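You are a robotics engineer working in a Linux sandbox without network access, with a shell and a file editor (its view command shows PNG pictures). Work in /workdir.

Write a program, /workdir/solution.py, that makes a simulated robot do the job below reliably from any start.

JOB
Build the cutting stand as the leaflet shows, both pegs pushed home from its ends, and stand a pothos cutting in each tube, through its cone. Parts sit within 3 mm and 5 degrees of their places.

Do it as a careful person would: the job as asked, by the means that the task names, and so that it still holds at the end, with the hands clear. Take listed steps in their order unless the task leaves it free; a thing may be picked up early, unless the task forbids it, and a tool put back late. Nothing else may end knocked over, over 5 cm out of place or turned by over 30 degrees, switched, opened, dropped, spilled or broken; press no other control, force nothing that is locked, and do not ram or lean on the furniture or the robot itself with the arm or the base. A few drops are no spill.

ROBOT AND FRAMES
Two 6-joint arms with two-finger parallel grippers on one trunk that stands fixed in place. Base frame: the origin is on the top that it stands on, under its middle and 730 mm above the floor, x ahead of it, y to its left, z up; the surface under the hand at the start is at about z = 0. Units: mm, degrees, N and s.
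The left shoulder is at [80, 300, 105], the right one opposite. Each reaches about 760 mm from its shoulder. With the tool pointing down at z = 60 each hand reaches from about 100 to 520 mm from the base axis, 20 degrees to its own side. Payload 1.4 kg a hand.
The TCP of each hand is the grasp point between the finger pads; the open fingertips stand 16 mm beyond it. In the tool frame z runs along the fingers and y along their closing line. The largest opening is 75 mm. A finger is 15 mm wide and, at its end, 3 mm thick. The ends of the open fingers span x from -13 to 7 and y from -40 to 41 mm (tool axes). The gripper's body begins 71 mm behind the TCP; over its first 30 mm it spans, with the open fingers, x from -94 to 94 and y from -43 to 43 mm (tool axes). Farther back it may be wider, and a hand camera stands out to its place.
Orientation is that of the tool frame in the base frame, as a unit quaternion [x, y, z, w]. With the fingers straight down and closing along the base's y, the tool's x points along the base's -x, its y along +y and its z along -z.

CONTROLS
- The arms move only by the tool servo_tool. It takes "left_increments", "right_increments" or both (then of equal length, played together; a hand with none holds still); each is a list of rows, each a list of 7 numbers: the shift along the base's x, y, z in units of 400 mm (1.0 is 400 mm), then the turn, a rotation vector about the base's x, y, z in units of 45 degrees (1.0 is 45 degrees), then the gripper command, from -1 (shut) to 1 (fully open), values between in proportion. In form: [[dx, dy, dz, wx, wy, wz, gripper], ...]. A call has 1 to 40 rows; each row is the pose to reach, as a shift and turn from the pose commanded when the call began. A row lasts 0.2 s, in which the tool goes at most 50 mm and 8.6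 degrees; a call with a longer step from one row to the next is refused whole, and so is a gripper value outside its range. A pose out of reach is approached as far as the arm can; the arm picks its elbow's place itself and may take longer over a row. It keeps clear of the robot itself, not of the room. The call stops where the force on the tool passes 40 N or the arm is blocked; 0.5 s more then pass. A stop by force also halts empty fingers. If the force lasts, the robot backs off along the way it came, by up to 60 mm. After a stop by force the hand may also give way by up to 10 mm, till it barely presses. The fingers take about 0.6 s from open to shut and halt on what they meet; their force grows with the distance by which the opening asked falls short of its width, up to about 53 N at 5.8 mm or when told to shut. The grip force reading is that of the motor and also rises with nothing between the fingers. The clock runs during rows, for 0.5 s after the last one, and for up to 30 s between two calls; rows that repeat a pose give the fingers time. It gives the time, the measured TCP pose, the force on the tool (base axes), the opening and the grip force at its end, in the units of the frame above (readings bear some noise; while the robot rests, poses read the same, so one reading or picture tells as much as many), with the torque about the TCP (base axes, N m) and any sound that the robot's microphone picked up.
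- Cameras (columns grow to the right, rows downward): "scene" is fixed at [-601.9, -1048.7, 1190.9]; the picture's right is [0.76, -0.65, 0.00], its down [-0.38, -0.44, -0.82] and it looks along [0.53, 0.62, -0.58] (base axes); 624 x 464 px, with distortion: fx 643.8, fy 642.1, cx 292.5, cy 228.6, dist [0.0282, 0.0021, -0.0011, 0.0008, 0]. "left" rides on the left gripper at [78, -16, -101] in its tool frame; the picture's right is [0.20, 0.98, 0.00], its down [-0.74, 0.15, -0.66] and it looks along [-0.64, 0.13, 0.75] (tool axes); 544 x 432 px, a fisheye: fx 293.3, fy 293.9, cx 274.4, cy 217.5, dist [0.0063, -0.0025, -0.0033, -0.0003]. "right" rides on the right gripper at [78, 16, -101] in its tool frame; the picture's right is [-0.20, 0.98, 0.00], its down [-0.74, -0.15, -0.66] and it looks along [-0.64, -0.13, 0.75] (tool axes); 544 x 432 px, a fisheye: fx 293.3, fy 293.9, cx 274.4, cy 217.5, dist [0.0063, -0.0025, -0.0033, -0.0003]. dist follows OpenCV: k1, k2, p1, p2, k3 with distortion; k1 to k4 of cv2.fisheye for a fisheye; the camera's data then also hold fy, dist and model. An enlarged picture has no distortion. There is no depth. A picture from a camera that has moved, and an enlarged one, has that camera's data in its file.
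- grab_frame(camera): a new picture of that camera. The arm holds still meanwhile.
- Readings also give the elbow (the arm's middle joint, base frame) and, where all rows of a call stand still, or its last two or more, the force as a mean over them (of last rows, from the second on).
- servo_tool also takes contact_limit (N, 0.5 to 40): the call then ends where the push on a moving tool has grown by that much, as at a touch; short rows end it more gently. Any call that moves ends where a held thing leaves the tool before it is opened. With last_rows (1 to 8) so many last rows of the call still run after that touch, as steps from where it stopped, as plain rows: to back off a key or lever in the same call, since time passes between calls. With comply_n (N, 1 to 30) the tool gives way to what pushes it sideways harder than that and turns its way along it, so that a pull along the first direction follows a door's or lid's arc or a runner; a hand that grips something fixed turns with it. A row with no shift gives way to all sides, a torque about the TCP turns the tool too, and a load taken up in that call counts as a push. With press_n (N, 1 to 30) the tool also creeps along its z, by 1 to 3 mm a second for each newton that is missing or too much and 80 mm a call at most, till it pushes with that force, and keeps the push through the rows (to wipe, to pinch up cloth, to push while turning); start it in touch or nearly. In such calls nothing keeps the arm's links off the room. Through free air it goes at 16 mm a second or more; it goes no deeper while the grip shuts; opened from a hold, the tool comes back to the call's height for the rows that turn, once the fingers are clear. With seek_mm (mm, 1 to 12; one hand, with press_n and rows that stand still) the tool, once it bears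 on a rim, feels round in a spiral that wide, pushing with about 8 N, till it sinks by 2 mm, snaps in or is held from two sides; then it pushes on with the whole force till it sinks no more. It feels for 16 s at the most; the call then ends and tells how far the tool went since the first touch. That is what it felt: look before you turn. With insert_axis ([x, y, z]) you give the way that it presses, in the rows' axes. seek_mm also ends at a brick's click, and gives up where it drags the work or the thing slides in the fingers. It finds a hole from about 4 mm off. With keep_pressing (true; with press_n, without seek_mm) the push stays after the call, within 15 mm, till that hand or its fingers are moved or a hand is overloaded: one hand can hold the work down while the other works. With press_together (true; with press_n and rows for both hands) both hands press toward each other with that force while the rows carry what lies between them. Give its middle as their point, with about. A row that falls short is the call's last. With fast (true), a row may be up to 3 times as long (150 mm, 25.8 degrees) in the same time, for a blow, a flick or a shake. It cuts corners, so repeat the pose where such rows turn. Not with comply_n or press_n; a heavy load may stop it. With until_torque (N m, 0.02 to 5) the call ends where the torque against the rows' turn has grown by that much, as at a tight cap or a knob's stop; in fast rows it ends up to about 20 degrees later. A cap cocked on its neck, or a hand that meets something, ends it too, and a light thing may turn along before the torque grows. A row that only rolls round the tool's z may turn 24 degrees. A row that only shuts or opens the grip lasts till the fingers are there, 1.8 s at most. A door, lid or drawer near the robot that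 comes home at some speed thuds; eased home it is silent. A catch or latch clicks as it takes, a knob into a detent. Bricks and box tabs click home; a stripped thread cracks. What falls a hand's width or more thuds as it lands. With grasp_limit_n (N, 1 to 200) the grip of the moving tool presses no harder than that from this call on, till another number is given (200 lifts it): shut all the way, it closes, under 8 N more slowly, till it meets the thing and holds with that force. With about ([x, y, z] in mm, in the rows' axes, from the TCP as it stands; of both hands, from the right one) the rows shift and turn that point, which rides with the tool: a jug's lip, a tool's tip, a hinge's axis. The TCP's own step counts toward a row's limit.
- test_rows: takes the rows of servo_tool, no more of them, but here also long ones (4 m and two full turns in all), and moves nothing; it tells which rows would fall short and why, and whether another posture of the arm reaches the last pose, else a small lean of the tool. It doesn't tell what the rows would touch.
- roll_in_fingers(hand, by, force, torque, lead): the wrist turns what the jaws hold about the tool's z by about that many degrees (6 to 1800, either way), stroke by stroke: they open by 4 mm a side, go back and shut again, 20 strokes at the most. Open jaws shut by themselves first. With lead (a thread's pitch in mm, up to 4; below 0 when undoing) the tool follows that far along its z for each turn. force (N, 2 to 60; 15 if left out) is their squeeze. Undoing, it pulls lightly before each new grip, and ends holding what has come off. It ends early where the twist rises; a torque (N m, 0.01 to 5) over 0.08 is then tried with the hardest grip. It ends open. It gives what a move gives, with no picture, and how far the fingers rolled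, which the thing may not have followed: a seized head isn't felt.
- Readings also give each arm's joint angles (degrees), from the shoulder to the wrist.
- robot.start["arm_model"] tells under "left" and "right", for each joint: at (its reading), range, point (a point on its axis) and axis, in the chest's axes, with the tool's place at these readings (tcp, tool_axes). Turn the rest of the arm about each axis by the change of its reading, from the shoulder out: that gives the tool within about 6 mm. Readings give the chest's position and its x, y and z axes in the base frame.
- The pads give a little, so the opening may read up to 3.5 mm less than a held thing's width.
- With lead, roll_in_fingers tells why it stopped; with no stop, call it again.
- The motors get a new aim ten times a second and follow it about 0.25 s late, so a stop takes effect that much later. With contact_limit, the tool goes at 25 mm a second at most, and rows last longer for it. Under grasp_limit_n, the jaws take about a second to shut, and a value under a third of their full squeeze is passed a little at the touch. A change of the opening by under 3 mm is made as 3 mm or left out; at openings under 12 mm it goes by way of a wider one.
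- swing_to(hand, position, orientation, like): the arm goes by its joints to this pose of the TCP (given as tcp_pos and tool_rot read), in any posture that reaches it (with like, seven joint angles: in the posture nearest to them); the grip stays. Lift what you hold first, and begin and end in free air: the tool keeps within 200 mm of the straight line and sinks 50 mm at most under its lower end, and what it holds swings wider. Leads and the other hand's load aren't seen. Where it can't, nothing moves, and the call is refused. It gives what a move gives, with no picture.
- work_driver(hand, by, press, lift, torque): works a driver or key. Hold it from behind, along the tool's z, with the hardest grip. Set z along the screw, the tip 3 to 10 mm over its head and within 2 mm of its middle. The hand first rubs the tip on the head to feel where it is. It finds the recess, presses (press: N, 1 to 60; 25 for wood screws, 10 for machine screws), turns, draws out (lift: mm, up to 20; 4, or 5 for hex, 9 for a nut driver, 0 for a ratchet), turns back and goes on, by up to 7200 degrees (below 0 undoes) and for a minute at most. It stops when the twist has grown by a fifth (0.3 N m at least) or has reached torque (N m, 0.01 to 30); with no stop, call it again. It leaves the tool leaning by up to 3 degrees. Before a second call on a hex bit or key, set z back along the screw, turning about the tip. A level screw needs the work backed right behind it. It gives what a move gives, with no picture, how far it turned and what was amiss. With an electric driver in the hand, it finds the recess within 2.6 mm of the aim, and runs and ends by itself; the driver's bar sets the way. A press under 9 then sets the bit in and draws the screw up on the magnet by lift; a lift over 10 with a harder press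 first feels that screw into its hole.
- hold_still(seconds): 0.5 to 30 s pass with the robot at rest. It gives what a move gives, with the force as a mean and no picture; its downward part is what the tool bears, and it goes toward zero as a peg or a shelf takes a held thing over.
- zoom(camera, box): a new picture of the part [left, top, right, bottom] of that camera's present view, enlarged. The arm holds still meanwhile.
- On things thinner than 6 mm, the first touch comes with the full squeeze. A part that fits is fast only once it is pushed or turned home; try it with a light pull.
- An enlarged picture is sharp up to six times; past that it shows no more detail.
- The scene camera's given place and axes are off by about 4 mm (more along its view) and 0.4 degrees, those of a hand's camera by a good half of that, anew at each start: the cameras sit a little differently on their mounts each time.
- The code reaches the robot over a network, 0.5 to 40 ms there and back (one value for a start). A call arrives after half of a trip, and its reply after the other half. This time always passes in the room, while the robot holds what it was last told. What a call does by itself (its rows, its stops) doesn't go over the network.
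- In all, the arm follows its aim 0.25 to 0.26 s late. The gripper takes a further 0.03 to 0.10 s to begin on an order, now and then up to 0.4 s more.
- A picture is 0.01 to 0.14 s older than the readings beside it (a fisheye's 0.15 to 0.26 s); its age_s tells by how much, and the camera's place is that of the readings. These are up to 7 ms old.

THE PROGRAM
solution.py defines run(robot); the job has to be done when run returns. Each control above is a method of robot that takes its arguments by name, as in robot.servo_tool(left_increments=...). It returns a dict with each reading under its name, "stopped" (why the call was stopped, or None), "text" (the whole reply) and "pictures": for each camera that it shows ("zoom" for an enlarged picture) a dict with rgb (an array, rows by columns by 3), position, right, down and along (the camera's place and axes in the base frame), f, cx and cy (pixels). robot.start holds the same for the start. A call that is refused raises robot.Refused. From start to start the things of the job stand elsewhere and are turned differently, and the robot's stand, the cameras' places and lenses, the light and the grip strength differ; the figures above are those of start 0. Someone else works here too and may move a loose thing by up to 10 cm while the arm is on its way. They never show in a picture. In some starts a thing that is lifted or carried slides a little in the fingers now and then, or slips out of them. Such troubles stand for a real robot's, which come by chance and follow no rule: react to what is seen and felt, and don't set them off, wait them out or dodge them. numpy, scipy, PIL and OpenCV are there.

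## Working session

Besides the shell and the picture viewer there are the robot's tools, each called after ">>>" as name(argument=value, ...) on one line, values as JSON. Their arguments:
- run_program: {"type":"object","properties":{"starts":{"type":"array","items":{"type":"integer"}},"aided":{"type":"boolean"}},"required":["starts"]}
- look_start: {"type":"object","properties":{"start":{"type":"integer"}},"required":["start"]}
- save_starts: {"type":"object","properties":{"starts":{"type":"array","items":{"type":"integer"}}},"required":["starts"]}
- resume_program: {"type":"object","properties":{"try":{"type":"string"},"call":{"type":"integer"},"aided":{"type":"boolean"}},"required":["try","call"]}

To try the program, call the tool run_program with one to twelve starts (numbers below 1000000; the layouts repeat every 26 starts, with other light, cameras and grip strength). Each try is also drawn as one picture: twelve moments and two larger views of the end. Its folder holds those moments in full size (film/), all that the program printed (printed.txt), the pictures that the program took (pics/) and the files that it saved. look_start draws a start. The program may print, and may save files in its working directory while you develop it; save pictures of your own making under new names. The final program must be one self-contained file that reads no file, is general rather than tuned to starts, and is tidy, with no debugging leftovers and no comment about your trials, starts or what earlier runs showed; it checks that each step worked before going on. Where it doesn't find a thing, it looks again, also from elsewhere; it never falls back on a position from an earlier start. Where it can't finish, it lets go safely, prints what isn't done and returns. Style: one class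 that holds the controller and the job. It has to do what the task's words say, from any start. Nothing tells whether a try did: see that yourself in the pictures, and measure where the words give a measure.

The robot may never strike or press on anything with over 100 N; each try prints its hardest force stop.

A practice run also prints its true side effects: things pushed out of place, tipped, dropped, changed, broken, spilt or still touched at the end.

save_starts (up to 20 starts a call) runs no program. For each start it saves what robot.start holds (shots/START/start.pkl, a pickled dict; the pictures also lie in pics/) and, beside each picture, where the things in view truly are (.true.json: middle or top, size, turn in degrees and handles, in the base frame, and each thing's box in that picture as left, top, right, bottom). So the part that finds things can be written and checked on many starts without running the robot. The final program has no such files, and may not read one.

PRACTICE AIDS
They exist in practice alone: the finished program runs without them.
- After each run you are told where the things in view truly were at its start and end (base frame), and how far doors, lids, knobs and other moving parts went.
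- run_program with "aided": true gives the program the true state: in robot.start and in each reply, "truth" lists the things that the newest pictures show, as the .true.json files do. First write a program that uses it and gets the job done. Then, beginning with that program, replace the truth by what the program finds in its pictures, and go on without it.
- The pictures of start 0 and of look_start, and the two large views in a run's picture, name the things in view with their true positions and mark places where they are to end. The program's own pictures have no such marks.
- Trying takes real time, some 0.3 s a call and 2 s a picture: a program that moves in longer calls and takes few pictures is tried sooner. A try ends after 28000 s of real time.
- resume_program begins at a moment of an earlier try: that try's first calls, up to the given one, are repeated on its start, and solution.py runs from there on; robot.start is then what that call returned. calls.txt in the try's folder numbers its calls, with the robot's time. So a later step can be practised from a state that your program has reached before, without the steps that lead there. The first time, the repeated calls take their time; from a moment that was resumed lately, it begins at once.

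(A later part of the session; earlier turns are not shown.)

```bash
cd /workdir; sed -n 420,860p core.py
```

```text
ANY_YAW = turn('z', np.arange(0, 360, 15))


def resting(kind, T):
    """How a part is set down on the table. A cutting keeps its roll and lies as low as it can."""
    if kind != 'cutting':
        return np.eye(4)
    roll = np.degrees(np.arctan2(T[2, 1], -T[2, 0]))
    poses = turn('y', np.arange(45, 135)) @ turn('z', -roll) @ shift(z=-STEM / 2)
    heights = apply(poses, CUTTING_OUTLINE)[..., 2]
    i = (-heights.min(1)).argmin()
    return shift(z=4 - heights[i].min()) @ poses[i]


# The leaflet's steps, with the seats in the frame of the base board.
STEPS = [
    ('upright', [shift(x, 0, 9) for x in MORTISES]),
    ('rail', [shift(z=86)]),
    ('peg', [turn('z', yaw) @ shift(-174.5, 0, 101) for yaw in (0, 180)]),
    ('plate', [shift(0, SLOT_Y, 12)]),
    ('tube', [shift(x, 0, 18) for x in HOLES]),
    ('cone', [shift(x, 0, 114) for x in HOLES]),
    ('cutting', [shift(x, 0, 23) for x in HOLES]),
]

# What stands on the table: how many, and the least score and share of edges that tell one.
INVENTORY = {'board': (1, 0.3, 0.55), 'leaflet': (1, 0.25, 0.5), 'block': (1, 0.45, 0.5), 'carton': (1, 0.2, 0.45), 'rail': (1, 0.35, 0.6),
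             'rack': (1, 0.28, 0.4), 'cone': (4, 0.55, 0.4), 'peg': (2, 0.45, 0.4), 'tube': (4, 0.35, 0.45), 'cutting': (4, 0.7, 0)}
IN_RACK = [('upright', shift(-75, 0, 7)), ('upright', shift(-15, 0, 7)), ('plate', shift(60, 0, 12))]

# ---------------------------------------------------------------- pictures

WIDE = (110, 10, 440, 290)
STANDING, LOOSE, SLIDING = (4, 4, 0.5, 0.2, 0.2, 3), (4, 4, 0.7, 1.5, 1.5, 3), (1.5, 0.4, 1.5, 0.5, 2, 0.5)


def camera_pose(picture):
    return axes(picture['right'], picture['down'], picture['along'], picture['position'])


def lens_pixels(lens, X):
    """Where points of a camera's frame fall in its plain picture."""
    k = lens['dist']
    if lens['model'] == 'fisheye':
        angle = np.arctan2(norm(X[..., :2]), X[..., 2])
        xy = unit(X[..., :2]) * (angle * (1 + k[0] * angle ** 2 + k[1] * angle ** 4))[..., None]
    else:
        xy = X[..., :2] / np.maximum(X[..., 2:], 1)
        xy = xy * (1 + k[0] * (xy ** 2).sum(-1, keepdims=True))
    return xy * lens['f'] + (lens['cx'], lens['cy'])


def make_view(picture, C, blockers):
    image = cv2.GaussianBlur(picture['rgb'].astype(np.uint16) * 64, (0, 0), 0.8)
    return Record(image=image, f=picture['f'], C=C, centre=np.array([picture['cx'], picture['cy']]),
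                  size=np.array(image.shape[1::-1]), blockers=blockers)


def tones(view):
    """How light, how warm and how green each pixel is."""
    r, g, b = cv2.split(cv2.log(view.image.astype(np.float32) / 64 + 10))
    return cv2.merge([(r + g + b) / 3, r - b, g - np.maximum(r, b)])


def pixels(view, X):
    return X[..., :2] / np.maximum(X[..., 2:], 1e-2) * view.f + view.centre


def sample(image, uv):
    u = uv.reshape(len(uv), -1, 2).astype(np.float32)
    out = cv2.remap(image, u, None, cv2.INTER_LINEAR, borderMode=cv2.BORDER_REPLICATE)
    return out.reshape(uv.shape[:-1] + image.shape[2:])


def shows(view, points, blockers):
    uv = pixels(view, apply(inverse(view.C), points))
    return (uv > 0).all(1) & (uv < view.size).all(1) & ~hidden(view.C[:3, 3], points, view.blockers + blockers)


def outline(form, eye):
    """A shape's edges with the sides of its round walls, for an eye in the shape's frame."""
    out = [form.edges]
    for W, (z0, r0, z1, r1) in form.walls:
        x, y, z = apply(inverse(W), eye)
        cosine = (r0 + (r1 - r0) * (z - z0) / (z1 - z0)) / max(np.hypot(x, y), 1e-6)
        if abs(cosine) < 0.95:
            for a in np.arctan2(y, x) + np.arccos(cosine) * np.array([-1, 1]):
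                out.append(moved_edges(line((r0 * np.cos(a), r0 * np.sin(a), z0), (r1 * np.cos(a), r1 * np.sin(a), z1)), W))
    return np.vstack(out)


def visible_edges(view, form, T, blockers=(), gap=5):
    """Points on the visible edges, their pixels and normals, and how a move of the shape shifts them."""
    M = inverse(view.C) @ T
    edges = outline(form, inverse(M)[:3, 3])
    X = apply(M, edges[:, :3])
    uv = pixels(view, X)
    tangent = pixels(view, X + 0.1 * edges[:, 3:] @ M[:3, :3].T) - uv
    inside = (X[:, 2] > 15) & (uv > 4).all(1) & (uv < view.size - 5).all(1)
    count = np.floor(np.cumsum(7 * norm(tangent) * inside) / gap)
    i = np.flatnonzero(inside & (np.diff(count, prepend=-1) > 0))
    i = i[~hidden(view.C[:3, 3], apply(T, edges[i, :3]), moved(form.opaque, T, -0.2) + list(blockers) + view.blockers)]
    points, X, normal = edges[i, :3], X[i], unit(tangent[i])[:, ::-1] * (1, -1)
    slope = view.f / X[:, 2:] * np.c_[normal, -(normal * X[:, :2]).sum(1) / X[:, 2]] @ M[:3, :3]
    return points, uv[i], normal, np.c_[slope, np.radians(np.cross(points, slope))]


def nearest_edges(view, uv, normal, reach):
    """How far along each normal the picture has an edge, and how clear it is."""
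    steps = np.arange(-reach - 2, reach + 3)
    along = normal[:, ::-1] * (1, -1)
    colour = sample(view.image, uv[:, None, None] + steps[:, None, None] * normal[:, None, None]
                    + np.array([-2, 0, 2])[:, None] * along[:, None, None]).mean(2) / 64
    slope = (colour[:, 2:] - colour[:, :-2]) / 2
    strength = np.sqrt(slope.mean(2) ** 2 + 2 * (slope[..., 0] - slope[..., 2]) ** 2) / (colour.mean((1, 2))[:, None] + 12)
    a, b, c = strength[:, :-2], strength[:, 1:-1], strength[:, 2:]
    steps = steps[2:-2]
    merit = np.where((b >= a) & (b > c) & (b > 0.012), np.minimum(b, 0.06) ** 0.5 * np.exp(-(steps / (0.8 * reach)) ** 2), 0)
    best = np.arange(len(uv)), merit.argmax(1)
    a, b, c = a[best], b[best], c[best]
    return steps[best[1]] + 0.5 * (a - c) / np.minimum(a - 2 * b + c, -1e-9), np.where(merit[best] > 0, np.minimum(b / 0.03, 1), 0)


def fit(views, form, T, spread, blockers=(), reaches=(9, 6, 4, 3, 2, 2)):
    """Moves a shape until its edges lie on those of the pictures; spread holds it near its first pose."""
    first, prior = T, np.diag(1 / np.array(spread, float) ** 2)
    result = Record(T=T, share=0.0, count=0, information=np.zeros((6, 6)))
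    for reach in reaches:
        rows = []
        for view in views:
            _, uv, normal, J = visible_edges(view, form, T, blockers)
            if len(uv):
                rows.append(np.c_[J, np.transpose(nearest_edges(view, uv, normal, reach))])
        if not rows:
            return result
        rows = np.vstack(rows)
        J, offset, clear = rows[:, :6], rows[:, 6], rows[:, 7]
        strayed, step = untwist(inverse(first) @ T), np.zeros(6)
        for scale in (0.6, 0.36, 0.24, 0.18):
            weight = clear / (1 + ((offset - J @ step) / max(scale * reach, 0.4)) ** 2) ** 2
            information = J.T @ (J * weight[:, None])
            step = np.linalg.solve(information + prior, J.T @ (weight * offset) - prior @ strayed)
        T = T @ twist(step)
    good = (abs(offset - J @ step) < 1) & (clear > 0)
    return Record(T=T, share=good.mean(), count=int(good.sum()), information=information)


def edge_maps(view, tolerance):
    """For each of eight directions, how well an edge of that direction shows near each pixel."""
    light, warmth, _ = cv2.split(cv2.GaussianBlur(tones(view), (0, 0), 0.7))
    channels = [light, 2 * warmth]
    slopes = [(cv2.Sobel(c, -1, 1, 0) / 8, cv2.Sobel(c, -1, 0, 1) / 8) for c in channels]
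    size = 2 * int(tolerance / 2) + 1
    maps = []
    for a in np.arange(8) * np.pi / 8:
        c, s = float(np.cos(a)), float(np.sin(a))
        m = cv2.magnitude(*[x * c + y * s for x, y in slopes]) - 1.5 * cv2.magnitude(*[y * c - x * s for x, y in slopes])
        m = cv2.GaussianBlur(cv2.dilate(np.clip((m - 0.005) / 0.03, 0, 1), np.ones((size, size))), (0, 0), tolerance / 2)
        maps.append(m - 0.7 * cv2.blur(m, (8 * size + 1, 8 * size + 1)))
    return np.array(maps)


def match(view, form, T, poses, tolerance, blockers=()):
    """How well the edges of a shape, as seen at T, suit the picture at each of the poses."""
    points, _, normal, _ = visible_edges(view, form, T, blockers)
    if not len(points):
        return np.zeros(len(poses))
    pick = slice(None, None, len(points) // 120 + 1)
    direction = np.round(np.arctan2(normal[pick, 1], normal[pick, 0]) / np.pi * 8).astype(int) % 8
    uv = np.round(pixels(view, apply(inverse(view.C) @ poses, points[pick]))).astype(int)
    inside = (uv >= 0).all(2) & (uv < view.size).all(2)
    uv = np.clip(uv, 0, view.size - 1)
    return (edge_maps(view, tolerance)[direction, uv[..., 1], uv[..., 0]] * inside).mean(1)


def best_fit(views, form, poses, scores, spread, blockers=(), tries=3):
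    """Fits a shape from the best few of the poses that differ from each other."""
    results, scores = [], scores.copy()
    marks = apply(poses, corners(form.solids)[::3])
    for _ in range(tries):
        i = scores.argmax()
        results.append(fit(views, form, poses[i], spread, blockers))
        if results[-1].share > 0.85:
            break
        scores[norm(marks - marks[i]).max(1) < 4] = -9
    return max(results, key=lambda r: r.share)


def locate(views, form, T, doubt, spread, blockers=()):
    """Finds a shape that may be shifted and turned on its level by about doubt mm."""
    reach, step = norm(corners(form.solids)[:, :2]).max(), max(doubt / 7, 0.5)
    turns = span(min(np.degrees(doubt / reach), 12), np.degrees(1.5 * step / reach)) if len(form.yaws) > 1 else (0,)
    poses = T @ flat(*grid(span(doubt, step), span(doubt, step), turns).T)
    scores = sum(match(v, form, T, poses, max(3, step * v.f / norm(v.C[:3, 3] - T[:3, 3])), blockers) for v in views)
    return best_fit(views, form, poses, scores, spread, blockers)


def locate_held(view, form, tool, grip, doubt, blockers):
    """Finds a shape that may have slid and turned between the fingers by about doubt mm; gives its pose in the tool frame."""
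    held, step = joined([(form, grip)]), doubt / 7
    x, z, angle = grid(span(doubt, step), span(doubt, step), span(doubt, step * 1.4)).T
    poses = tool @ shift(x, 0, z) @ turn('y', angle)
    found = best_fit([view], held, poses, match(view, held, tool, poses, max(3, step * view.f / 150), blockers), SLIDING, blockers)
    found.T = inverse(tool) @ found.T @ grip
    return found


# ---------------------------------------------------------------- maps
# A map shows a level plane from above, put together from many views; rows run along x, columns along y.

TABLE = (np.array([0, -960]), np.array([800, 880]))
CELL = 2.0


def onto_plane(view, image, z, region):
    scale = image.shape[1] / view.size[0]
    centre = (view.centre + 0.5) * scale - 0.5
    M = inverse(view.C) @ shift(*region[0], z)
    H = np.array([[view.f * scale, 0, centre[0]], [0, view.f * scale, centre[1]], [0, 0, 1]]) @ (M[:3, [1, 0, 3]] * (CELL, CELL, 1))
    size = ((region[1] - region[0]) / CELL).astype(int)
    return cv2.warpPerspective(image, H, (size[1], size[0]), flags=cv2.INTER_LINEAR | cv2.WARP_INVERSE_MAP)


def coarse_rays(view):
    """The lines of sight through every eighth pixel, and the shape of their picture."""
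    rows, columns = view.size[::-1] // 8
    uv = (grid(np.arange(rows), np.arange(columns))[:, ::-1] + 0.5) * view.size[0] / columns
    return unit(np.c_[(uv - view.centre) / view.f, np.ones(len(uv))] @ view.C[:3, :3].T), (rows, columns)


def trust(view, z, blockers):
    """A small picture of how well each part of a view shows the plane."""
    eye, (rays, size) = view.C[:3, 3], coarse_rays(view)
    steep = np.maximum(-rays[:, 2], 1e-3)
    length = (eye[2] - z) / steep
    weight = steep / (1 + (length / view.f / 1.2) ** 3) * (steep > 0.2) * ~hidden(eye, eye + rays * length[:, None], view.blockers + blockers)
    return cv2.erode(weight.reshape(size).astype(np.float32), np.ones((3, 3)), borderType=cv2.BORDER_CONSTANT, borderValue=0)


def overhead(views, z, region, blockers):
    """The mean tones on a plane, its edges as vectors of twice their angle, and how well it was seen."""
    total, weights = 0, 1e-4
    for view in views:
        weight = onto_plane(view, trust(view, z, blockers), z, region)
        tone = onto_plane(view, tones(view), z, region)
        gx, gy = (cv2.Sobel(tone[..., :2], -1, *order) / 8 for order in ((0, 1), (1, 0)))
        xx, yy, xy = (product[..., 0] + product[..., 1] for product in (gx * gx, gy * gy, gx * gy))
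        power = xx + yy + 0.025 ** 2
        total = total + weight[..., None] * cv2.merge([*cv2.split(tone), (xx - yy) / power, 2 * xy / power])
        weights = weights + weight
    total /= weights[..., None]
    total[weights < 2e-3, :3] = np.median(total[weights >= 2e-3, :3], 0) if (weights >= 2e-3).any() else 0
    return total


def spot(views, form, region, count, blockers, base=0.0):
    """The likeliest poses of a shape that stands at the height base, each with its score."""
    chart = overhead(views, base + form.level, region, blockers)
    reach = norm(corners(form.solids)[:, :2]).max()
    step = CELL * (2 if reach > 60 else 1)
    chart = cv2.resize(chart, None, fx=CELL / step, fy=CELL / step, interpolation=cv2.INTER_AREA)
    offsets = span(reach + 14, step)
    cells = grid(offsets, offsets, (form.level - 0.5,))
    rim = form.edges[(abs(form.edges[:, 2] - form.level) < 1.5) & (abs(form.edges[:, 5]) < 0.1)]
    scores, yaws = np.zeros(chart.shape[:2], np.float32), np.zeros(chart.shape[:2])
    for yaw in form.yaws:
        index = np.round((apply(turn('z', yaw), rim[:, :3])[:, :2] - offsets[0]) / step).astype(int)
        kernel = np.zeros((len(offsets),) * 2, complex)
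        np.add.at(kernel, tuple(index.T), -np.exp(2j * np.radians(yaw)) * (rim[:, 3] + 1j * rim[:, 4]) ** 2 / len(rim))
        score = cv2.filter2D(chart[..., 3], -1, kernel.real) + cv2.filter2D(chart[..., 4], -1, kernel.imag)
        if form.tint:
            depth = np.min([distance(s, cells) for s in moved(form.solids, turn('z', yaw))], 0).reshape(kernel.shape)
            inner, outer = depth < 0, (depth > 3) & (depth < 14)
            contrast = cv2.filter2D(chart[..., :3] @ np.float32(form.tint), -1, inner / inner.sum() - outer / outer.sum())
            score = (score + 0.1) * np.clip(contrast / np.dot(form.tint, form.tint), 0, 1.2)
        yaws[score > scores] = yaw
        scores = np.maximum(scores, score)
    places = grid(*[np.arange(n) for n in scores.shape]) * step + region[0] + (step - CELL) / 2
    scores, found = scores.ravel(), []
    for _ in range(count):
        i = scores.argmax()
        found.append((flat(*places[i], yaws.flat[i]) @ shift(z=base), scores[i]))
        scores[norm(places - places[i]) < min(1.5 * reach, 50)] = 0
    return found


# ---------------------------------------------------------------- cuttings

# Marks on a cutting that look green, with their weights; those below zero lie just beside it.
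CUTTING_MARKS = np.vstack([
    grid((0,), (0,), np.linspace(2, STEM, 16), (1,)), [(0, 8, 171, 1), (0, 0, -5, -1), (0, 0, -10, -0.5), (0, -3, 174, -0.5)],
    np.c_[apply(LEAF, grid((-14, 0, 14), (0,), (8, 17, 26, 35))), np.full(12, 0.5)],
    np.c_[apply(LEAF, [(0, 0, 52)]), 1]])


def green_maps(views, blockers, printed):
    """For each view, how green its pixels are and how far they see. Printed things have green of their own."""
    out = []
    for view in views:
        eye, (rays, size) = view.C[:3, 3], coarse_rays(view)
        depth = 1000 * free_share(eye, eye + 1000 * rays, view.blockers + blockers)
        depth[hidden(eye, eye + 1000 * rays, printed) | (eye[2] + 1000 * rays[:, 2] > 0)] = 0
        depth = cv2.resize(cv2.erode(depth.reshape(size).astype(np.float32), np.ones((3, 3))), tuple(view.size), interpolation=cv2.INTER_NEAREST)
        out.append(cv2.merge([np.clip(10 * tones(view)[..., 2] - 0.4, 0, 1) * (depth > 0), depth]))
    return out


def softened(chart, blur, grow=3):
    return cv2.merge([cv2.GaussianBlur(cv2.dilate(chart[..., 0], np.ones((grow, grow))), (0, 0), blur), chart[..., 1]])


def greenness(views, maps, poses):
    """How well a cutting at each of the poses suits the views."""
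    points, green, weight = apply(poses, CUTTING_MARKS[:, :3]), 0.1, 0.3
    for view, chart in zip(views, maps):
        X = apply(inverse(view.C), points)
        found = cv2.remap(chart, pixels(view, X).astype(np.float32), None, cv2.INTER_LINEAR)
        seen = found[..., 1] > norm(X)
        green, weight = green + found[..., 0] * seen, weight + seen
    return green / weight @ CUTTING_MARKS[:, 3] / CUTTING_MARKS[:, 3].clip(0).sum()


def fit_cutting(views, maps, T, pivot, spread, rng, lying=False):
    """Shifts a cutting and turns it about a pivot, by about the spread, to where it suits the views best."""
    doubt = max(spread[:3])
    mean, scatter, cutting = np.zeros(6), np.diag(np.array(spread, float)) ** 2, inverse(pivot) @ T
    for blur in (doubt, doubt / 2, 1.0):
        soft = [softened(m, blur * v.f / norm(v.C[:3, 3] - T[:3, 3]), 1) for v, m in zip(views, maps)]
        for _ in range(7):
            steps = rng.multivariate_normal(mean, scatter, 300)
            poses = pivot @ twist(steps) @ cutting
            lowest = apply(poses, CUTTING_OUTLINE)[..., 2].min(1)
            scores = greenness(views, soft, poses) - 0.002 * norm(steps / spread) ** 2 * (not lying)
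            best = steps[np.argsort(scores + lying * (0.01 * lowest.clip(max=0) - 0.001 * lowest.clip(0, 25)))[-30:]]
            mean, scatter = best.mean(0), 0.4 * scatter + 0.8 * np.cov(best.T)
    T = pivot @ twist(mean) @ cutting
    return T, greenness(views, [softened(m, 0.3) for m in maps], T[None])[0]


def fit_lying_cutting(views, maps, T, doubt, rng):
    return fit_cutting(views, maps, T, T @ shift(z=STEM / 2), doubt * np.array([1, 1, 1, 0.6, 0.6, 3]), rng, True)


def stem_guesses(view, chart):
    """Poses for a cutting along each thin green line of a view."""
    size = int(11 * view.f / (1.3 * view.C[2, 3])) | 1
    mask = (chart[..., 0] > 0.5).astype(np.uint8)
    leaves = cv2.dilate(cv2.morphologyEx(mask, cv2.MORPH_OPEN, np.ones((size, size))), np.ones((size, size)))
    lines = cv2.HoughLinesP(mask & ~leaves, 1, np.pi / 360, 4 * size, minLineLength=5 * size, maxLineGap=2 * size)
    kept, heights = [], grid((3, 12, 25, 45, 60, 80, 100), (3, 12, 24, 40, 55))
    for ends in sorted([] if lines is None else lines.reshape(-1, 2, 2), key=lambda e: -norm(e[1] - e[0])):
        if all(abs(np.linalg.det([unit(k[1] - k[0]), ends.mean(0) - k[0]])) > size for k in kept):
            kept.append(ends)
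    out = []
    for ends in kept + [k[::-1] for k in kept]:
        rays = np.c_[(ends - view.centre) / view.f, (1, 1)] @ view.C[:3, :3].T
        points = view.C[:3, 3] + rays * ((heights - view.C[2, 3]) / rays[:, 2])[..., None]
        way = unit(points[:, 1] - points[:, 0])
        along = turn('z', np.degrees(np.arctan2(way[:, 1], way[:, 0]))) @ turn('y', np.degrees(np.arccos(way[:, 2])))
        out.append(((shift(*points[:, 0].T) @ along)[:, None] @ turn('z', np.arange(0, 360, 30))).reshape(-1, 4, 4))
    return out


def spot_cuttings(views, maps, region, count, rng):
    """The likeliest poses of lying cuttings, each with its score."""
    soft = [softened(m, 2) for m in maps]
    guesses = [poses[greenness(views, soft, poses).argmax()] for v, m in zip(views, maps) for poses in stem_guesses(v, m)]
    guesses = np.array([T for T in guesses if ((T[:2, 3] > region[0] - 80) & (T[:2, 3] < region[1] + 80)).all()])
    found = []
    for _ in range(count if len(guesses) else 0):
        order = np.argsort(-greenness(views, soft, guesses))[:3]
        found.append(max((fit_lying_cutting(views, maps, guesses[i], 4, rng) for i in order), key=lambda result: result[1]))
        for view, *charts in zip(views, maps, soft):
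            erase_cutting(view, charts, found[-1][0])
    return found


def erase_cutting(view, charts, T):
    """Takes the green of a cutting that is accounted for out of a view's maps."""
    X = apply(inverse(view.C) @ T, CUTTING_OUTLINE)
    if (X[:, 2] > 30).all():
        uv, mask = pixels(view, X).astype(np.int32), np.zeros(view.size[::-1], np.uint8)
        cv2.fillPoly(mask, [uv[2:]], 1)
        cv2.polylines(mask, [uv], False, 1, int(11 * view.f / X[:, 2].mean()) + 1)
        for chart in charts:
            chart[..., 0] *= 1 - mask


#CLASS
class Builder:
    def __init__(self, robot):
        self.robot = robot
        self.reply = robot.start
        self.rng = np.random.default_rng(0)
        self.lenses = robot.start['pictures']
        self.arms = {}
        for hand, side in SIDE.items():
            arm = self.arms[hand] = Record(
                nominal=shift(60, 300 * side), errors=ERROR_MEAN.copy(), spring=np.zeros(6), play=0.0,
                opening=FULL_OPENING, asked=FULL_OPENING, held=None, grip=None, read=None)
            arm.foot = arm.nominal
            arm.read = self.read_joints(hand)
            arm.mount = inverse(frames(arm.nominal, arm.read)[-1]) @ camera_pose(self.lenses[hand])
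        self.scene_pose = camera_pose(self.lenses['scene'])
        self.things, self.serial, self.board = [], 0, None
        self.unknown = [box((400, 0, 55), (1200, 2400, 110)),
                        moved([box((150, 0, 150), (300, 2400, 300))], shift(x=425) @ turn('y', 30))[0]]
        self.room = POLE + [moved(WALL, shift(x=705))[0]]

    # ------------------------------------------------------------ where the arms are

    def read_joints(self, hand):
        """The motors' angles, sharpened by the finer reading of the TCP."""
        q, side, foot = self.reply[hand + '_joint angles'], -SIDE[hand], self.arms[hand].nominal
        a = np.array([side * q[0], q[1], q[3], q[4], side * (q[5] - 90), side * q[6]])
        places = frames(foot, a + 0.01 * np.eye(7, 6, -1))[-1][:, :3, 3]
        J = (places[1:] - places[0]).T / 0.01
        return a + np.linalg.solve(J.T @ J + 2 * np.eye(6), J.T @ (self.reply[hand + '_tcp_pos'] - places[0]))

    def joints(self, hand):
        """The true angles of the links."""
        arm = self.arms[hand]
        return arm.read + joint_errors(arm.errors, arm.read, self.payload(hand)) + np.eye(6)[0] * arm.play * arm.errors[PLAY]

    def payload(self, hand):
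        held = self.arms[hand].held
        return WEIGHTS.get(held.kind, 0.0) if held else 0.0

    def tool(self, hand, a=None):
        return frames(self.arms[hand].foot, self.joints(hand) if a is None else a)[-1]

    def camera(self, hand, a=None):
        arm = self.arms[hand]
        return self.tool(hand, a) @ arm.mount @ twist(arm.errors[MOUNT])

    def solve(self, hand, T):
        return joints_for(self.arms[hand].foot, T)

    def slack(self, hand, a):
        """Degrees left to the nearest joint limit or to the stretched arm; negative beyond reach."""
        a = a - self.arms[hand].errors[ZEROS]
```

```bash
cd /workdir; sed -n 860,1310p core.py
```

```text
        a = a - self.arms[hand].errors[ZEROS]
        return np.nan_to_num(np.minimum(np.minimum(a - LOW, HIGH - a).min(-1), (a[..., 2] - 22) / 2), nan=-99)

    def arm_solids(self, hand, camera=True, a=None):
        links = frames(self.arms[hand].foot, self.joints(hand) if a is None else a)
        bodies = LINKS + [hand_solids(hand, self.arms[hand].opening, camera)]
        return [s for body, T in zip(bodies, links) for s in moved(body, T)]

    # ------------------------------------------------------------ where the things are

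    def add(self, kind, T, host=None):
        self.serial += 1
        self.things.append(Record(serial=self.serial, kind=kind, T=T, host=host, seat=None, views=None, mishaps=0))
        return self.things[-1]

    def put(self, thing, T):
        """Notes a new pose for a thing and for all that sits in it."""
        for other in self.things:
            if other.host is thing:
                other.T = T @ inverse(thing.T) @ other.T
        thing.T = T

    def solids(self, things):
        return [s for t in things for s in moved(SHAPES[t.kind].solids, t.T)]

    def blockers(self, *without):
        return [s for t in self.things if t not in without for s in moved(SHAPES[t.kind].opaque, t.T, -0.6)]

    def obstacles(self, hand, without=(), other_posture=None):
        things = [t for t in self.things if t is not self.arms[hand].held and t not in without]
        return self.room + self.unknown + self.solids(things) + moved(self.arm_solids(OTHER[hand], a=other_posture), np.eye(4), 8)

    # ------------------------------------------------------------ keeping clear

    def clearance(self, hand, a, obstacles, opening=None, load=None, floor=0.0, far=40.0):
        """For each posture, the least gap between the arm with its load and the table, the obstacles or itself."""
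        if len(a) > 300:
            return np.concatenate([self.clearance(hand, half, obstacles, opening, load, floor, far) for half in np.array_split(a, 2)])
        if not len(a):
            return np.zeros(0)
        arm = self.arms[hand]
        links = frames(arm.foot, a)
        tip = hand_balls(hand, arm.opening if opening is None else opening)
        tip = tip if load is None else np.vstack([tip, load])
        bodies = LINK_BALLS[1:] + [tip]
        points = np.concatenate([apply(T, b[:, :3]) for T, b in zip(links[1:], bodies)], 1)
        radii = np.concatenate([b[:, 3] for b in bodies])
        gaps = np.minimum(points[..., 2] - radii - floor, far)
        for T, link in zip(links[:3], LINKS):
            local = apply(inverse(T) @ links[-1], tip[:, :3]).reshape(-1, 3)
            gap = np.min([distance(s, local) for s in link], 0).reshape(len(a), -1) - tip[:, 3] - 6
            gap[:, (tip[:, 2] < -90) & (tip[:, 0] < 0) & (link is LINKS[2])] = far
            gaps[:, -len(tip):] = np.minimum(gaps[:, -len(tip):], gap)
        gaps, points, radii = gaps.ravel(), points.reshape(-1, 3), np.tile(radii, len(a))
        x, y, z = np.ascontiguousarray(points.T)
        reach = radii + far
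        for s in obstacles:
            (cx, cy, cz), (ex, ey, ez) = s.T[:3, 3], abs(s.T[:3, :3]) @ s.half
            i = np.flatnonzero(abs(y - cy) < ey + reach)
            i = i[(abs(z[i] - cz) < ez + reach[i]) & (abs(x[i] - cx) < ex + reach[i])]
            if len(i):
                gaps[i] = np.minimum(gaps[i], distance(s, points[i]) - radii[i])
        return gaps.reshape(len(a), -1).min(1)

    def load(self, hand):
        arm = self.arms[hand]
        return balls(moved(SHAPES[arm.held.kind].solids, arm.grip), 9) if arm.held else None

    def travel_of(self, hand, a):
        """The length of each step of a chain of postures, at the part of the hand that goes farthest."""
        marks = apply(self.tool(hand, a), [(0, 0, 16), (90, 0, -105), (-95, 0, -170)])
        return norm(np.diff(marks, axis=0)).max(1)

    def between(self, hand, a, b, step=14):
        length = self.travel_of(hand, np.linspace(a, b, 6)).sum()
        return np.linspace(a, b, int(length / step) + 2)

    def rising(self, hand, a, height):
        """Postures that take the TCP straight up, the hand leaning outward only as far as the joints ask."""
        T, out, lean = self.tool(hand, a), [a], 0.0
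        sideways = turn('z', a[0])
        for z in np.arange(10, height + 9.9, 10):
            leans = lean + np.arange(0, 9)
            poses = shift(*T[:3, 3]) @ shift(z=z) @ sideways @ turn('y', -leans) @ inverse(sideways) @ shift(*-T[:3, 3]) @ T
            options = self.solve(hand, poses)
            fine = np.flatnonzero(self.slack(hand, options) >= min(5, self.slack(hand, a) - 0.5))
            if not len(fine):
                break
            lean = leans[fine[0]]
            out.append(options[fine[0]])
        return np.array(out)

    def find_way(self, hand, goal):
        """A chain of postures to the goal, clear of everything known, and its gaps; None if there is no way."""
        start, obstacles, load = self.joints(hand), self.obstacles(hand), self.load(hand)
        ends = self.clearance(hand, np.array([start, goal]), obstacles, load=load)
        if ends[1] < 1:
            return None
        ups = [self.rising(hand, a, 160) for a in (start, goal)]

        def drawn_in(a, share):
            return a + share * (np.array([a[0], -15, 68, 68, 0, a[5]]) - a)

        def routes():
            yield [start, goal]
            for i, j in ((0, 5), (5, 0), (5, 5), (10, 10), (16, 16)):
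                yield [*ups[0][:i + 1:2], *ups[1][:j + 1:2][::-1]]
            for s, t in ((0.3, 0.3), (0.6, 0.6), (1, 0.4), (0.4, 1), (1, 1)):
                yield [start, drawn_in(start, s), drawn_in(goal, t), goal]
            for _ in range(40):
                first, last = (up[:self.rng.integers(1, 18):2] for up in ups)
                vias = [drawn_in(a, self.rng.uniform(0.1, 1)) + self.rng.normal(size=6) * (12, 10, 10, 15, 20, 30) for a in (first[-1], last[-1])]
                yield [*first, *np.clip(vias, LOW + (8, 8, 35, 8, 8, 8), HIGH - 8), *last[::-1]]

        for margin, slope in ((30, 0.25), (14, 0.06)):
            for route in routes():
                a = np.vstack([start] + [self.between(hand, p, q)[1:] for p, q in zip(route, route[1:])])
                gone = np.r_[0, np.cumsum(self.travel_of(hand, a))]
                need = np.minimum(margin, np.minimum(ends[0] - 2 + slope * gone, ends[1] - 2 + slope * (gone[-1] - gone)))
                if (self.clearance(hand, a[1::4], obstacles, load=load) >= need[1::4]).all():
                    gaps = self.clearance(hand, a, obstacles, load=load)
                    if (gaps >= need).all():
                        return a[1:], gaps[1:]
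        return None

    # ------------------------------------------------------------ moving

    def command(self, hand, aims, **options):
        """Sends aims, given as motor angles, one a row; arm.spring is how far the last aim leads the motors."""
        arm = self.arms[hand]
        chain = np.vstack([arm.read + arm.spring, np.clip(aims, LOW - 1, HIGH + 1)])
        poses = frames(arm.nominal, chain)[-1]
        steps = untwist(inverse(poses[:-1]) @ poses[1:])
        counts = np.maximum(norm(steps[:, :3]) / 47, norm(steps[:, 3:]) / 8.2).astype(int) + 1
        chain = np.vstack([np.linspace(a, b, n + 1)[1:] for a, b, n in zip(chain, chain[1:], counts)])
        for k in range(0, len(chain), 40):
            aims = chain[k:k + 40]
            start, poses = frames(arm.nominal, arm.read + arm.spring)[-1], frames(arm.nominal, aims)[-1]
            rows = np.c_[(poses - start)[:, :3, 3] / 400, untwist(poses @ inverse(start))[:, 3:] / 45, np.full(len(aims), 2 * arm.asked / FULL_OPENING - 1)]
            self.take_reply(self.robot.servo_tool(**{hand + '_increments': rows.tolist()}, **options))
            stopped = self.reply['stopped']
            arm.spring = np.zeros(6) if stopped else aims[-1] - arm.read
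            if stopped:
                raise RuntimeError(f'the {hand} arm was stopped: {stopped}')

    def take_reply(self, reply):
        self.reply = reply
        for hand, arm in self.arms.items():
            before, arm.read = arm.read, self.read_joints(hand)
            arm.spring = arm.spring + before - arm.read
            arm.play = np.clip(arm.play - (arm.read[0] - before[0]) / arm.errors[PLAY], -1, 1)
            arm.opening = reply[hand + '_grip_width']
            if arm.held:
                arm.held.T = self.tool(hand) @ arm.grip

    def motor_angles(self, hand, a):
        return a - joint_errors(self.arms[hand].errors, a, self.payload(hand))

    def follow(self, hand, postures, speed):
        """Goes through a chain of postures, easing in and out, with the aims ahead by the friction."""
        arm = self.arms[hand]
        postures = np.vstack([self.joints(hand), postures])
        turns = norm(untwist(inverse(self.tool(hand, postures[:-1])) @ self.tool(hand, postures[1:]))[:, 3:])
        clock = np.r_[0, np.cumsum(np.maximum(self.travel_of(hand, postures) / speed, turns / 26) + 1e-6)]
        count = int(clock[-1] / 0.2) + 3
        pace = np.minimum(np.minimum(np.arange(1, count + 1), np.arange(count, 0, -1)), 3)
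        times = np.r_[0, np.cumsum(pace)] / pace.sum() * clock[-1]
        a = self.motor_angles(hand, np.array([np.interp(times, clock, column) for column in postures.T]).T)
        lead, aims = np.clip(arm.spring, -FRICTION, FRICTION), []
        for last, now in zip(a, a[1:]):
            lead = np.clip(lead + 3 * (now - last), -0.8 * FRICTION, 0.8 * FRICTION)
            aims.append(now + lead)
        self.command(hand, np.array(aims))

    def go(self, hand, goal):
        """Goes to a posture, slowly where the way is narrow."""
        way = self.find_way(hand, goal)
        if way:
            self.follow(hand, way[0], np.clip(5 * way[1], 45, 190))
        return bool(way)

    def reach(self, hand, poses):
        a = self.solve(hand, poses)
        if np.isnan(a).any():
            raise RuntimeError(f'the {hand} arm cannot reach that far')
        return a

    def glide(self, hand, T, speed=35):
        """Takes the tool to a pose on the straight way."""
        here = self.tool(hand)
        step = untwist(inverse(here) @ T)
        shares = np.linspace(0, 1, int(max(norm(step[:3]) / 4, norm(step[3:]) / 2)) + 2)[1:, None]
        self.follow(hand, self.reach(hand, here @ twist(shares * step)), speed)

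    def wiggle(self, hand, postures, strengths=GENTLE):
        """Goes through postures, one a row, with a shake that overcomes the friction of the joints and of a tight fit."""
        shake = (strengths * (-1) ** np.arange(len(strengths)))[:, None] * SHAKE
        self.command(hand, self.motor_angles(hand, postures) + shake)
        self.arms[hand].play = 0.0

    def pressing(self, hand, poses, point, force):
        """The postures to aim at, so that the tool stays at these poses while a point of it presses with a force."""
        a = self.reach(hand, poses)
        levers = np.stack([apply(self.tool(hand, a + d), point) - apply(poses, point) for d in 0.01 * np.eye(6)], -2) / np.radians(10)
        return a + GIVE * (levers * np.asarray(force)[..., None, :]).sum(-1)

    def settle(self, hand, T, tolerance=1.2, points=((0, 0, 0),), tries=3):
        """Shakes the joints free of their friction, in free air, until these points of the tool are where the pose puts them."""
        arm = self.arms[hand]
        for _ in range(tries):
            self.wiggle(hand, self.reach(hand, T), FADING)
            arm.spring *= np.interp(abs(arm.spring), (0.2, 0.8), (0.65, 0.15))
            if norm(apply(self.tool(hand), points) - apply(T, points)).max() < tolerance:
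                return True
        return False

    def set_fingers(self, hand, opening, **options):
        arm = self.arms[hand]
        arm.asked = opening
        self.command(hand, np.tile(arm.read + arm.spring, (4, 1)), **options)

    def park(self, hand):
        return abs(self.joints(hand) - parked(hand)).max() < 4 or self.go(hand, parked(hand))

    # ------------------------------------------------------------ looking

    def look(self, camera, points=None, pad=10, frame=None):
        """An enlarged picture that holds the points."""
        lens = self.lenses[camera]
        size = np.array(lens['rgb'].shape[1::-1])
        C = self.scene_pose if camera == 'scene' else self.camera(camera)
        if frame is None:
            uv = lens_pixels(lens, apply(inverse(C), points))
            low, high = np.clip(uv.min(0) - pad, 0, size - 60), np.clip(uv.max(0) + pad, 60, size)
            grow = np.maximum(130 - (high - low), 0) / 2
            frame = np.r_[np.maximum(low - grow, 0), np.minimum(high + grow, size)]
        reply = self.robot.zoom(camera=camera, box=[int(v) for v in frame])
        blockers = [s for hand in SIDE for s in moved(self.arm_solids(hand, hand != camera), np.eye(4), 1 if hand == camera else 5)]
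        return make_view(reply['pictures']['zoom'], C, blockers + POLE)

    def in_sight(self, hand, a, points, blockers=(), frame=(15, 15, 529, 417)):
        """For each posture, which of the points the hand's camera would see."""
        arm = self.arms[hand]
        tool, C = self.tool(hand, a), self.camera(hand, a)
        uv = lens_pixels(self.lenses[hand], apply(inverse(C), points))
        seen = (uv > frame[:2]).all(-1) & (uv < frame[2:]).all(-1)
        local = apply(inverse(tool), points).reshape(-1, 3)
        seen &= ~hidden(arm.mount[:3, 3], local, hand_solids(hand, arm.opening, False)).reshape(seen.shape)
        links = frames(arm.foot, a)
        for k in np.flatnonzero(seen.any(1)) if blockers else ():
            body = moved(LINKS[0], links[0][k]) + moved(LINKS[1][:1], links[1][k])
            seen[k, seen[k]] = ~hidden(C[k, :3, 3], points[seen[k]], body + blockers)
        return seen

    def tour(self, hand, postures):
        """Goes to each of the postures in turn, the nearest first, and rests there."""
        if postures:
            self.park(OTHER[hand])
        while postures:
            here = self.joints(hand)
            if self.go(hand, postures.pop(int(np.argmin([abs(a - here).max() for a in postures])))):
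                self.take_reply(self.robot.hold_still(seconds=0.5))
                yield

    def scan(self, region, count, views):
        """So many more views that each spot of a region has been seen from above, and several times."""
        spots = grid(np.arange(max(region[0][0], 60), min(region[1][0], 730), 45),
                     np.arange(max(region[0][1], -820), min(region[1][1], 830), 45), (0, 100))

        def quality(C):
            sight = spots - C[..., None, :3, 3]
            return np.clip(-1.4 * unit(sight)[..., 2] - 0.2, 0, 1) * np.clip(450 / norm(sight), 0, 1)

        blockers, options, worth = POLE + self.blockers(), [], []
        for hand in SIDE:
            a = self.rng.uniform((-110, -45, 40, 20, -80, -140), (110, 50, 150, 130, 80, 140), (4000, 6)).clip(LOW + 5, HIGH - 5)
            a = a[(self.tool(hand, a)[:, 2, 3] > 150) & (self.camera(hand, a)[:, 2, 2] < -0.5)][:700]
            a = a[self.clearance(hand, a, self.obstacles(hand, other_posture=parked(OTHER[hand]))) > 30]
            options += [(hand, posture) for posture in a]
            worth.append(self.in_sight(hand, a, spots, blockers, WIDE) * quality(self.camera(hand, a)))
        worth, chosen = np.vstack(worth), []
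        seen = sum((shows(v, spots, blockers) * quality(v.C) for v in views), np.zeros(len(spots)))
        for _ in range(count):
            chosen.append((worth @ 0.15 ** seen).argmax())
            seen += worth[chosen[-1]]
            worth[chosen[-1]] = 0
        return [self.look(hand, frame=WIDE) for hand in SIDE
                for _ in self.tour(hand, [options[i][1] for i in chosen if options[i][0] == hand])]

    def close_views(self, hand, points, count, blockers, steep=50, near=170):
        """Close views of the points from different sides."""
        arm, middle, n = self.arms[hand], points.mean(0), 12000
        uniform = self.rng.uniform
        eye = shift(*middle) @ turn('z', uniform(0, 360, n)) @ turn('y', uniform(0, 90, n)) @ shift(z=uniform(near, near + 260, n))
        C = eye @ turn('x', 180) @ turn('z', uniform(0, 360, n)) @ turn('x', uniform(-32, -5, n)) @ turn('y', uniform(-28, 28, n))
        a = self.solve(hand, C @ inverse(arm.mount @ twist(arm.errors[MOUNT])))
        sight = C[:, :3, 3] - middle
        cost = norm(sight) / 100 + abs(np.degrees(np.arcsin(unit(sight)[:, 2])) - steep) / 15 + abs(a - self.joints(hand)).max(1) / 100
        i = np.flatnonzero((self.slack(hand, a) > 4) & (self.tool(hand, a)[:, 2, 3] > 70))
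        i = i[np.argsort(cost[i])[:700]]
        i = i[self.clearance(hand, a[i], self.obstacles(hand, other_posture=parked(OTHER[hand]))) > 30][:300]
        cost, chosen = cost[i] + 6 * (1 - self.in_sight(hand, a[i], points, blockers + POLE).mean(1)), []
        for _ in range(min(count, len(i))):
            chosen.append(i[cost.argmin()])
            cost = cost + 1.5 / (0.05 + norm(unit(sight[i]) - unit(sight[chosen[-1]]))) ** 1.5
        return [self.look(hand, points) for _ in self.tour(hand, list(a[chosen]))]

    # ------------------------------------------------------------ calibration

    def board_in_camera(self, hand, errors, read, play, board):
        arm = self.arms[hand]
        a = read + joint_errors(errors, read) + np.eye(6)[0] * play[..., None] * errors[PLAY]
        return inverse(frames(arm.nominal @ twist(errors[FOOT]), a)[-1] @ arm.mount @ twist(errors[MOUNT])) @ board

    def calibration_postures(self, hand, board, count):
        """Postures with the board in sight that together tell the most about the arm's errors."""
        arm = self.arms[hand]
        toward = np.degrees(np.arctan2(*(board - arm.nominal)[1::-1, 3]))
        a = self.rng.uniform((toward - 65, -35, 30, -30, -70, -105), (toward + 65, 65, 135, 80, 70, 105), (6000, 6))
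        a = a[(self.tool(hand, a)[:, 2, 3] > 140) & (self.tool(hand, a)[:, 0, 3] > 60)]
        marks = apply(board, grid(span(200, 100), (-48, 48), (24,)))
        a = a[self.in_sight(hand, a, marks).mean(1) > 0.75][:400]
        a = a[self.clearance(hand, a, self.obstacles(hand, other_posture=parked(OTHER[hand]))) > 30]
        seen = self.board_in_camera(hand, arm.errors, a, np.zeros(len(a)), board)
        J = np.stack([untwist(inverse(seen) @ self.board_in_camera(hand, arm.errors + d, a, np.zeros(len(a)), board))
                      for d in np.diag(ERROR_SPREAD) * 0.01], -1) * 100
        J /= np.array([0.4, 0.4, 0.6, 0.3, 0.1, 0.1])[:, None] * (0.3 + norm(seen[:, :3, 3]) / 400)[:, None, None]
        chosen, known = [], np.eye(len(ERROR_SPREAD))
        for _ in range(min(count, len(a))):
            gain = np.linalg.slogdet(np.eye(6) + J @ np.linalg.inv(known) @ np.swapaxes(J, 1, 2))[1]
            gain[chosen] = -9
            chosen.append(gain.argmax())
            known = known + J[chosen[-1]].T @ J[chosen[-1]]
        return list(a[chosen])

    def sight_board(self, hand, board, doubt):
        """Measures the board from where the hand's camera is, whose aim may be off by doubt degrees."""
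        arm, form = self.arms[hand], SHAPES['board']
        view = self.look(hand, apply(board, corners(form.solids)), 10 + 4 * doubt)
        turns = grid(*[span(doubt, max(doubt / 8, 0.5))] * 3)
        poses = view.C @ twist(np.c_[0 * turns, turns]) @ inverse(view.C) @ board
        found = best_fit([view], form, poses, match(view, form, board, poses, 6), (9, 9, 9, 3, 3, 3))
        if found.share < 0.7 or found.count < 80:
            return None
        doubts = np.linalg.inv(found.information / 0.5 ** 2 + 1e-4 * np.eye(6)) + np.diag([0.2, 0.2, 0.2, 0.25, 0.04, 0.04]) ** 2
        return Record(hand=hand, read=arm.read, play=arm.play, seen=inverse(view.C) @ found.T,
                      weight=np.linalg.cholesky(np.linalg.inv(doubts)).T)

    def adjust(self, sightings, guess):
        """Finds both arms' errors and the board's place from all sightings of the board."""
        n = len(ERROR_MEAN)
        spread = np.r_[ERROR_SPREAD, ERROR_SPREAD, 12, 12, 2]
        mean = np.r_[ERROR_MEAN, ERROR_MEAN, guess[:2, 3], yaw_of(guess)]
        groups = [(k, hand, {key: np.array([getattr(s, key) for s in sightings if s.hand == hand]) for key in ('read', 'play', 'seen', 'weight')})
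                  for k, hand in enumerate(SIDE) if any(s.hand == hand for s in sightings)]

        def misses(x):
            return np.concatenate([(g['weight'] @ untwist(inverse(g['seen']) @ self.board_in_camera(
                hand, x[k * n:k * n + n], g['read'], g['play'], flat(*x[-3:])))[..., None])[..., 0] for k, hand, g in groups])

        x = mean.copy()
        for scale in (100, 12, 5, 4):
            miss = misses(x)
            J = np.stack([(misses(x + d) - miss).ravel() for d in np.diag(spread) * 0.01], -1) * 100
            weight = np.repeat(1 / (1 + (norm(miss) / scale) ** 2), 6)
            x += spread * np.linalg.solve(J.T @ (J * weight[:, None]) + np.eye(len(x)), -J.T @ (weight * miss.ravel()) - (x - mean) / spread)
        for k, arm in enumerate(self.arms.values()):
            arm.errors = x[k * n:k * n + n]
            arm.foot = arm.nominal @ twist(arm.errors[FOOT])
        return flat(*x[-3:])

    def calibrate(self, guess):
        sightings, board = [], guess
        for hand in SIDE:
            mine = 0
            for _ in self.tour(hand, self.calibration_postures(hand, board, 12)):
                sighting = self.sight_board(hand, board, 7 if mine < 3 else 3)
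                if sighting:
                    sightings.append(sighting)
                    mine += 1
                    if mine in (3, 6):
                        board = self.adjust(sightings, guess)
            if mine < 5:
                raise RuntimeError(f'the {hand} camera could not find the base board')
        return self.adjust(sightings, guess)

    # ------------------------------------------------------------ finding things

    def first_sight_of_board(self):
        """The board as the scene camera shows it; the arm on its side bows aside in case it hides the board."""
        views, form = [], SHAPES['board']
        hand = 'left' if self.scene_pose[1, 3] > 0 else 'right'
        self.park(OTHER[hand])
        for posture in (parked(hand), (95 * SIDE[hand], 25, 60, 60, 0, 0), (50 * SIDE[hand], 30, 60, 45, 0, 0)):
            self.go(hand, np.array(posture, float))
            views += [self.look('scene', grid((200, 580), (y - 230, y + 230), (0, 30)), 0) for y in (-300, 0, 300)]
            guesses = [(score, locate(views, form, T, 8, (8, 8, 8, 0.4, 0.4, 3))) for T, score in spot(views, form, TABLE, 4, [])]
            score, found = max(guesses, key=lambda guess: guess[0] * guess[1].share)
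            if score > 0.55 and found.share > 0.7:
                break
        return flat(*found.T[:2, 3], yaw_of(found.T))

    def missing(self, kind):
        return INVENTORY[kind][0] - sum(t.kind == kind for t in self.things)

    def greens(self, views, wanted=None):
        """The green in the views, without that of the known cuttings other than the wanted one."""
        cuttings = [t for t in self.things if t.kind == 'cutting']
        printed = [s for t in self.things if t.kind in ('leaflet', 'carton') for s in moved(SHAPES[t.kind].solids[:1], t.T, 3)]
        maps = green_maps(views, self.blockers(*cuttings), printed)
        for thing in cuttings:
            for view, chart in zip(views, maps) if thing is not wanted else ():
                erase_cutting(view, [chart], thing.T)
        return maps

    def sightings(self, kind, views, region, count):
        """The poses of things of a kind that the views show and that are not known yet."""
        (_, least_score, least_share), form, poses = INVENTORY[kind], SHAPES[kind], []
        if kind == 'cutting':
            return [T for T, score in spot_cuttings(views, self.greens(views), region, count, self.rng) if score > least_score]
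        for T, score in spot(views, form, region, count + 4, self.blockers()):
            middle, known = apply(T, form.solids[0].T[None, :3, 3]), [s for P in poses for s in moved(form.solids, P)]
            if len(poses) < count and score > least_score and all(distance(s, middle) > 5 for s in self.solids(self.things) + known):
                blockers = self.blockers()
                best = sorted(views, key=lambda v: -len(visible_edges(v, form, T, blockers)[0]))[:6]
                found = locate(best, form, T, 12 if kind in ('leaflet', 'carton') else 5, STANDING, blockers)
                if found.share > least_share:
                    poses.append(found.T)
        return poses

    def take_stock(self):
        """Looks over the table, from ever new sides, until nothing is missing."""
        views = []
        for count in (30, 10, 10):
            views += self.scan(TABLE, count, views)
            for kind in filter(self.missing, INVENTORY):
                for T in self.sightings(kind, views, TABLE, self.missing(kind)):
                    thing = self.add(kind, T)
                    for content, offset in IN_RACK if kind == 'rack' else ():
                        self.add(content, T @ offset, thing)
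            if not self.missing('leaflet') and not self.missing('carton'):
                self.unknown = self.unknown[:1]
            if not any(map(self.missing, INVENTORY)):
                break

    def survey(self):
        for hand in SIDE:
            self.follow(hand, self.rising(hand, self.joints(hand), 130)[1:], 100)
        self.board = self.add('board', self.calibrate(self.first_sight_of_board()))
        self.take_stock()
        self.unknown = self.unknown[1:]
```

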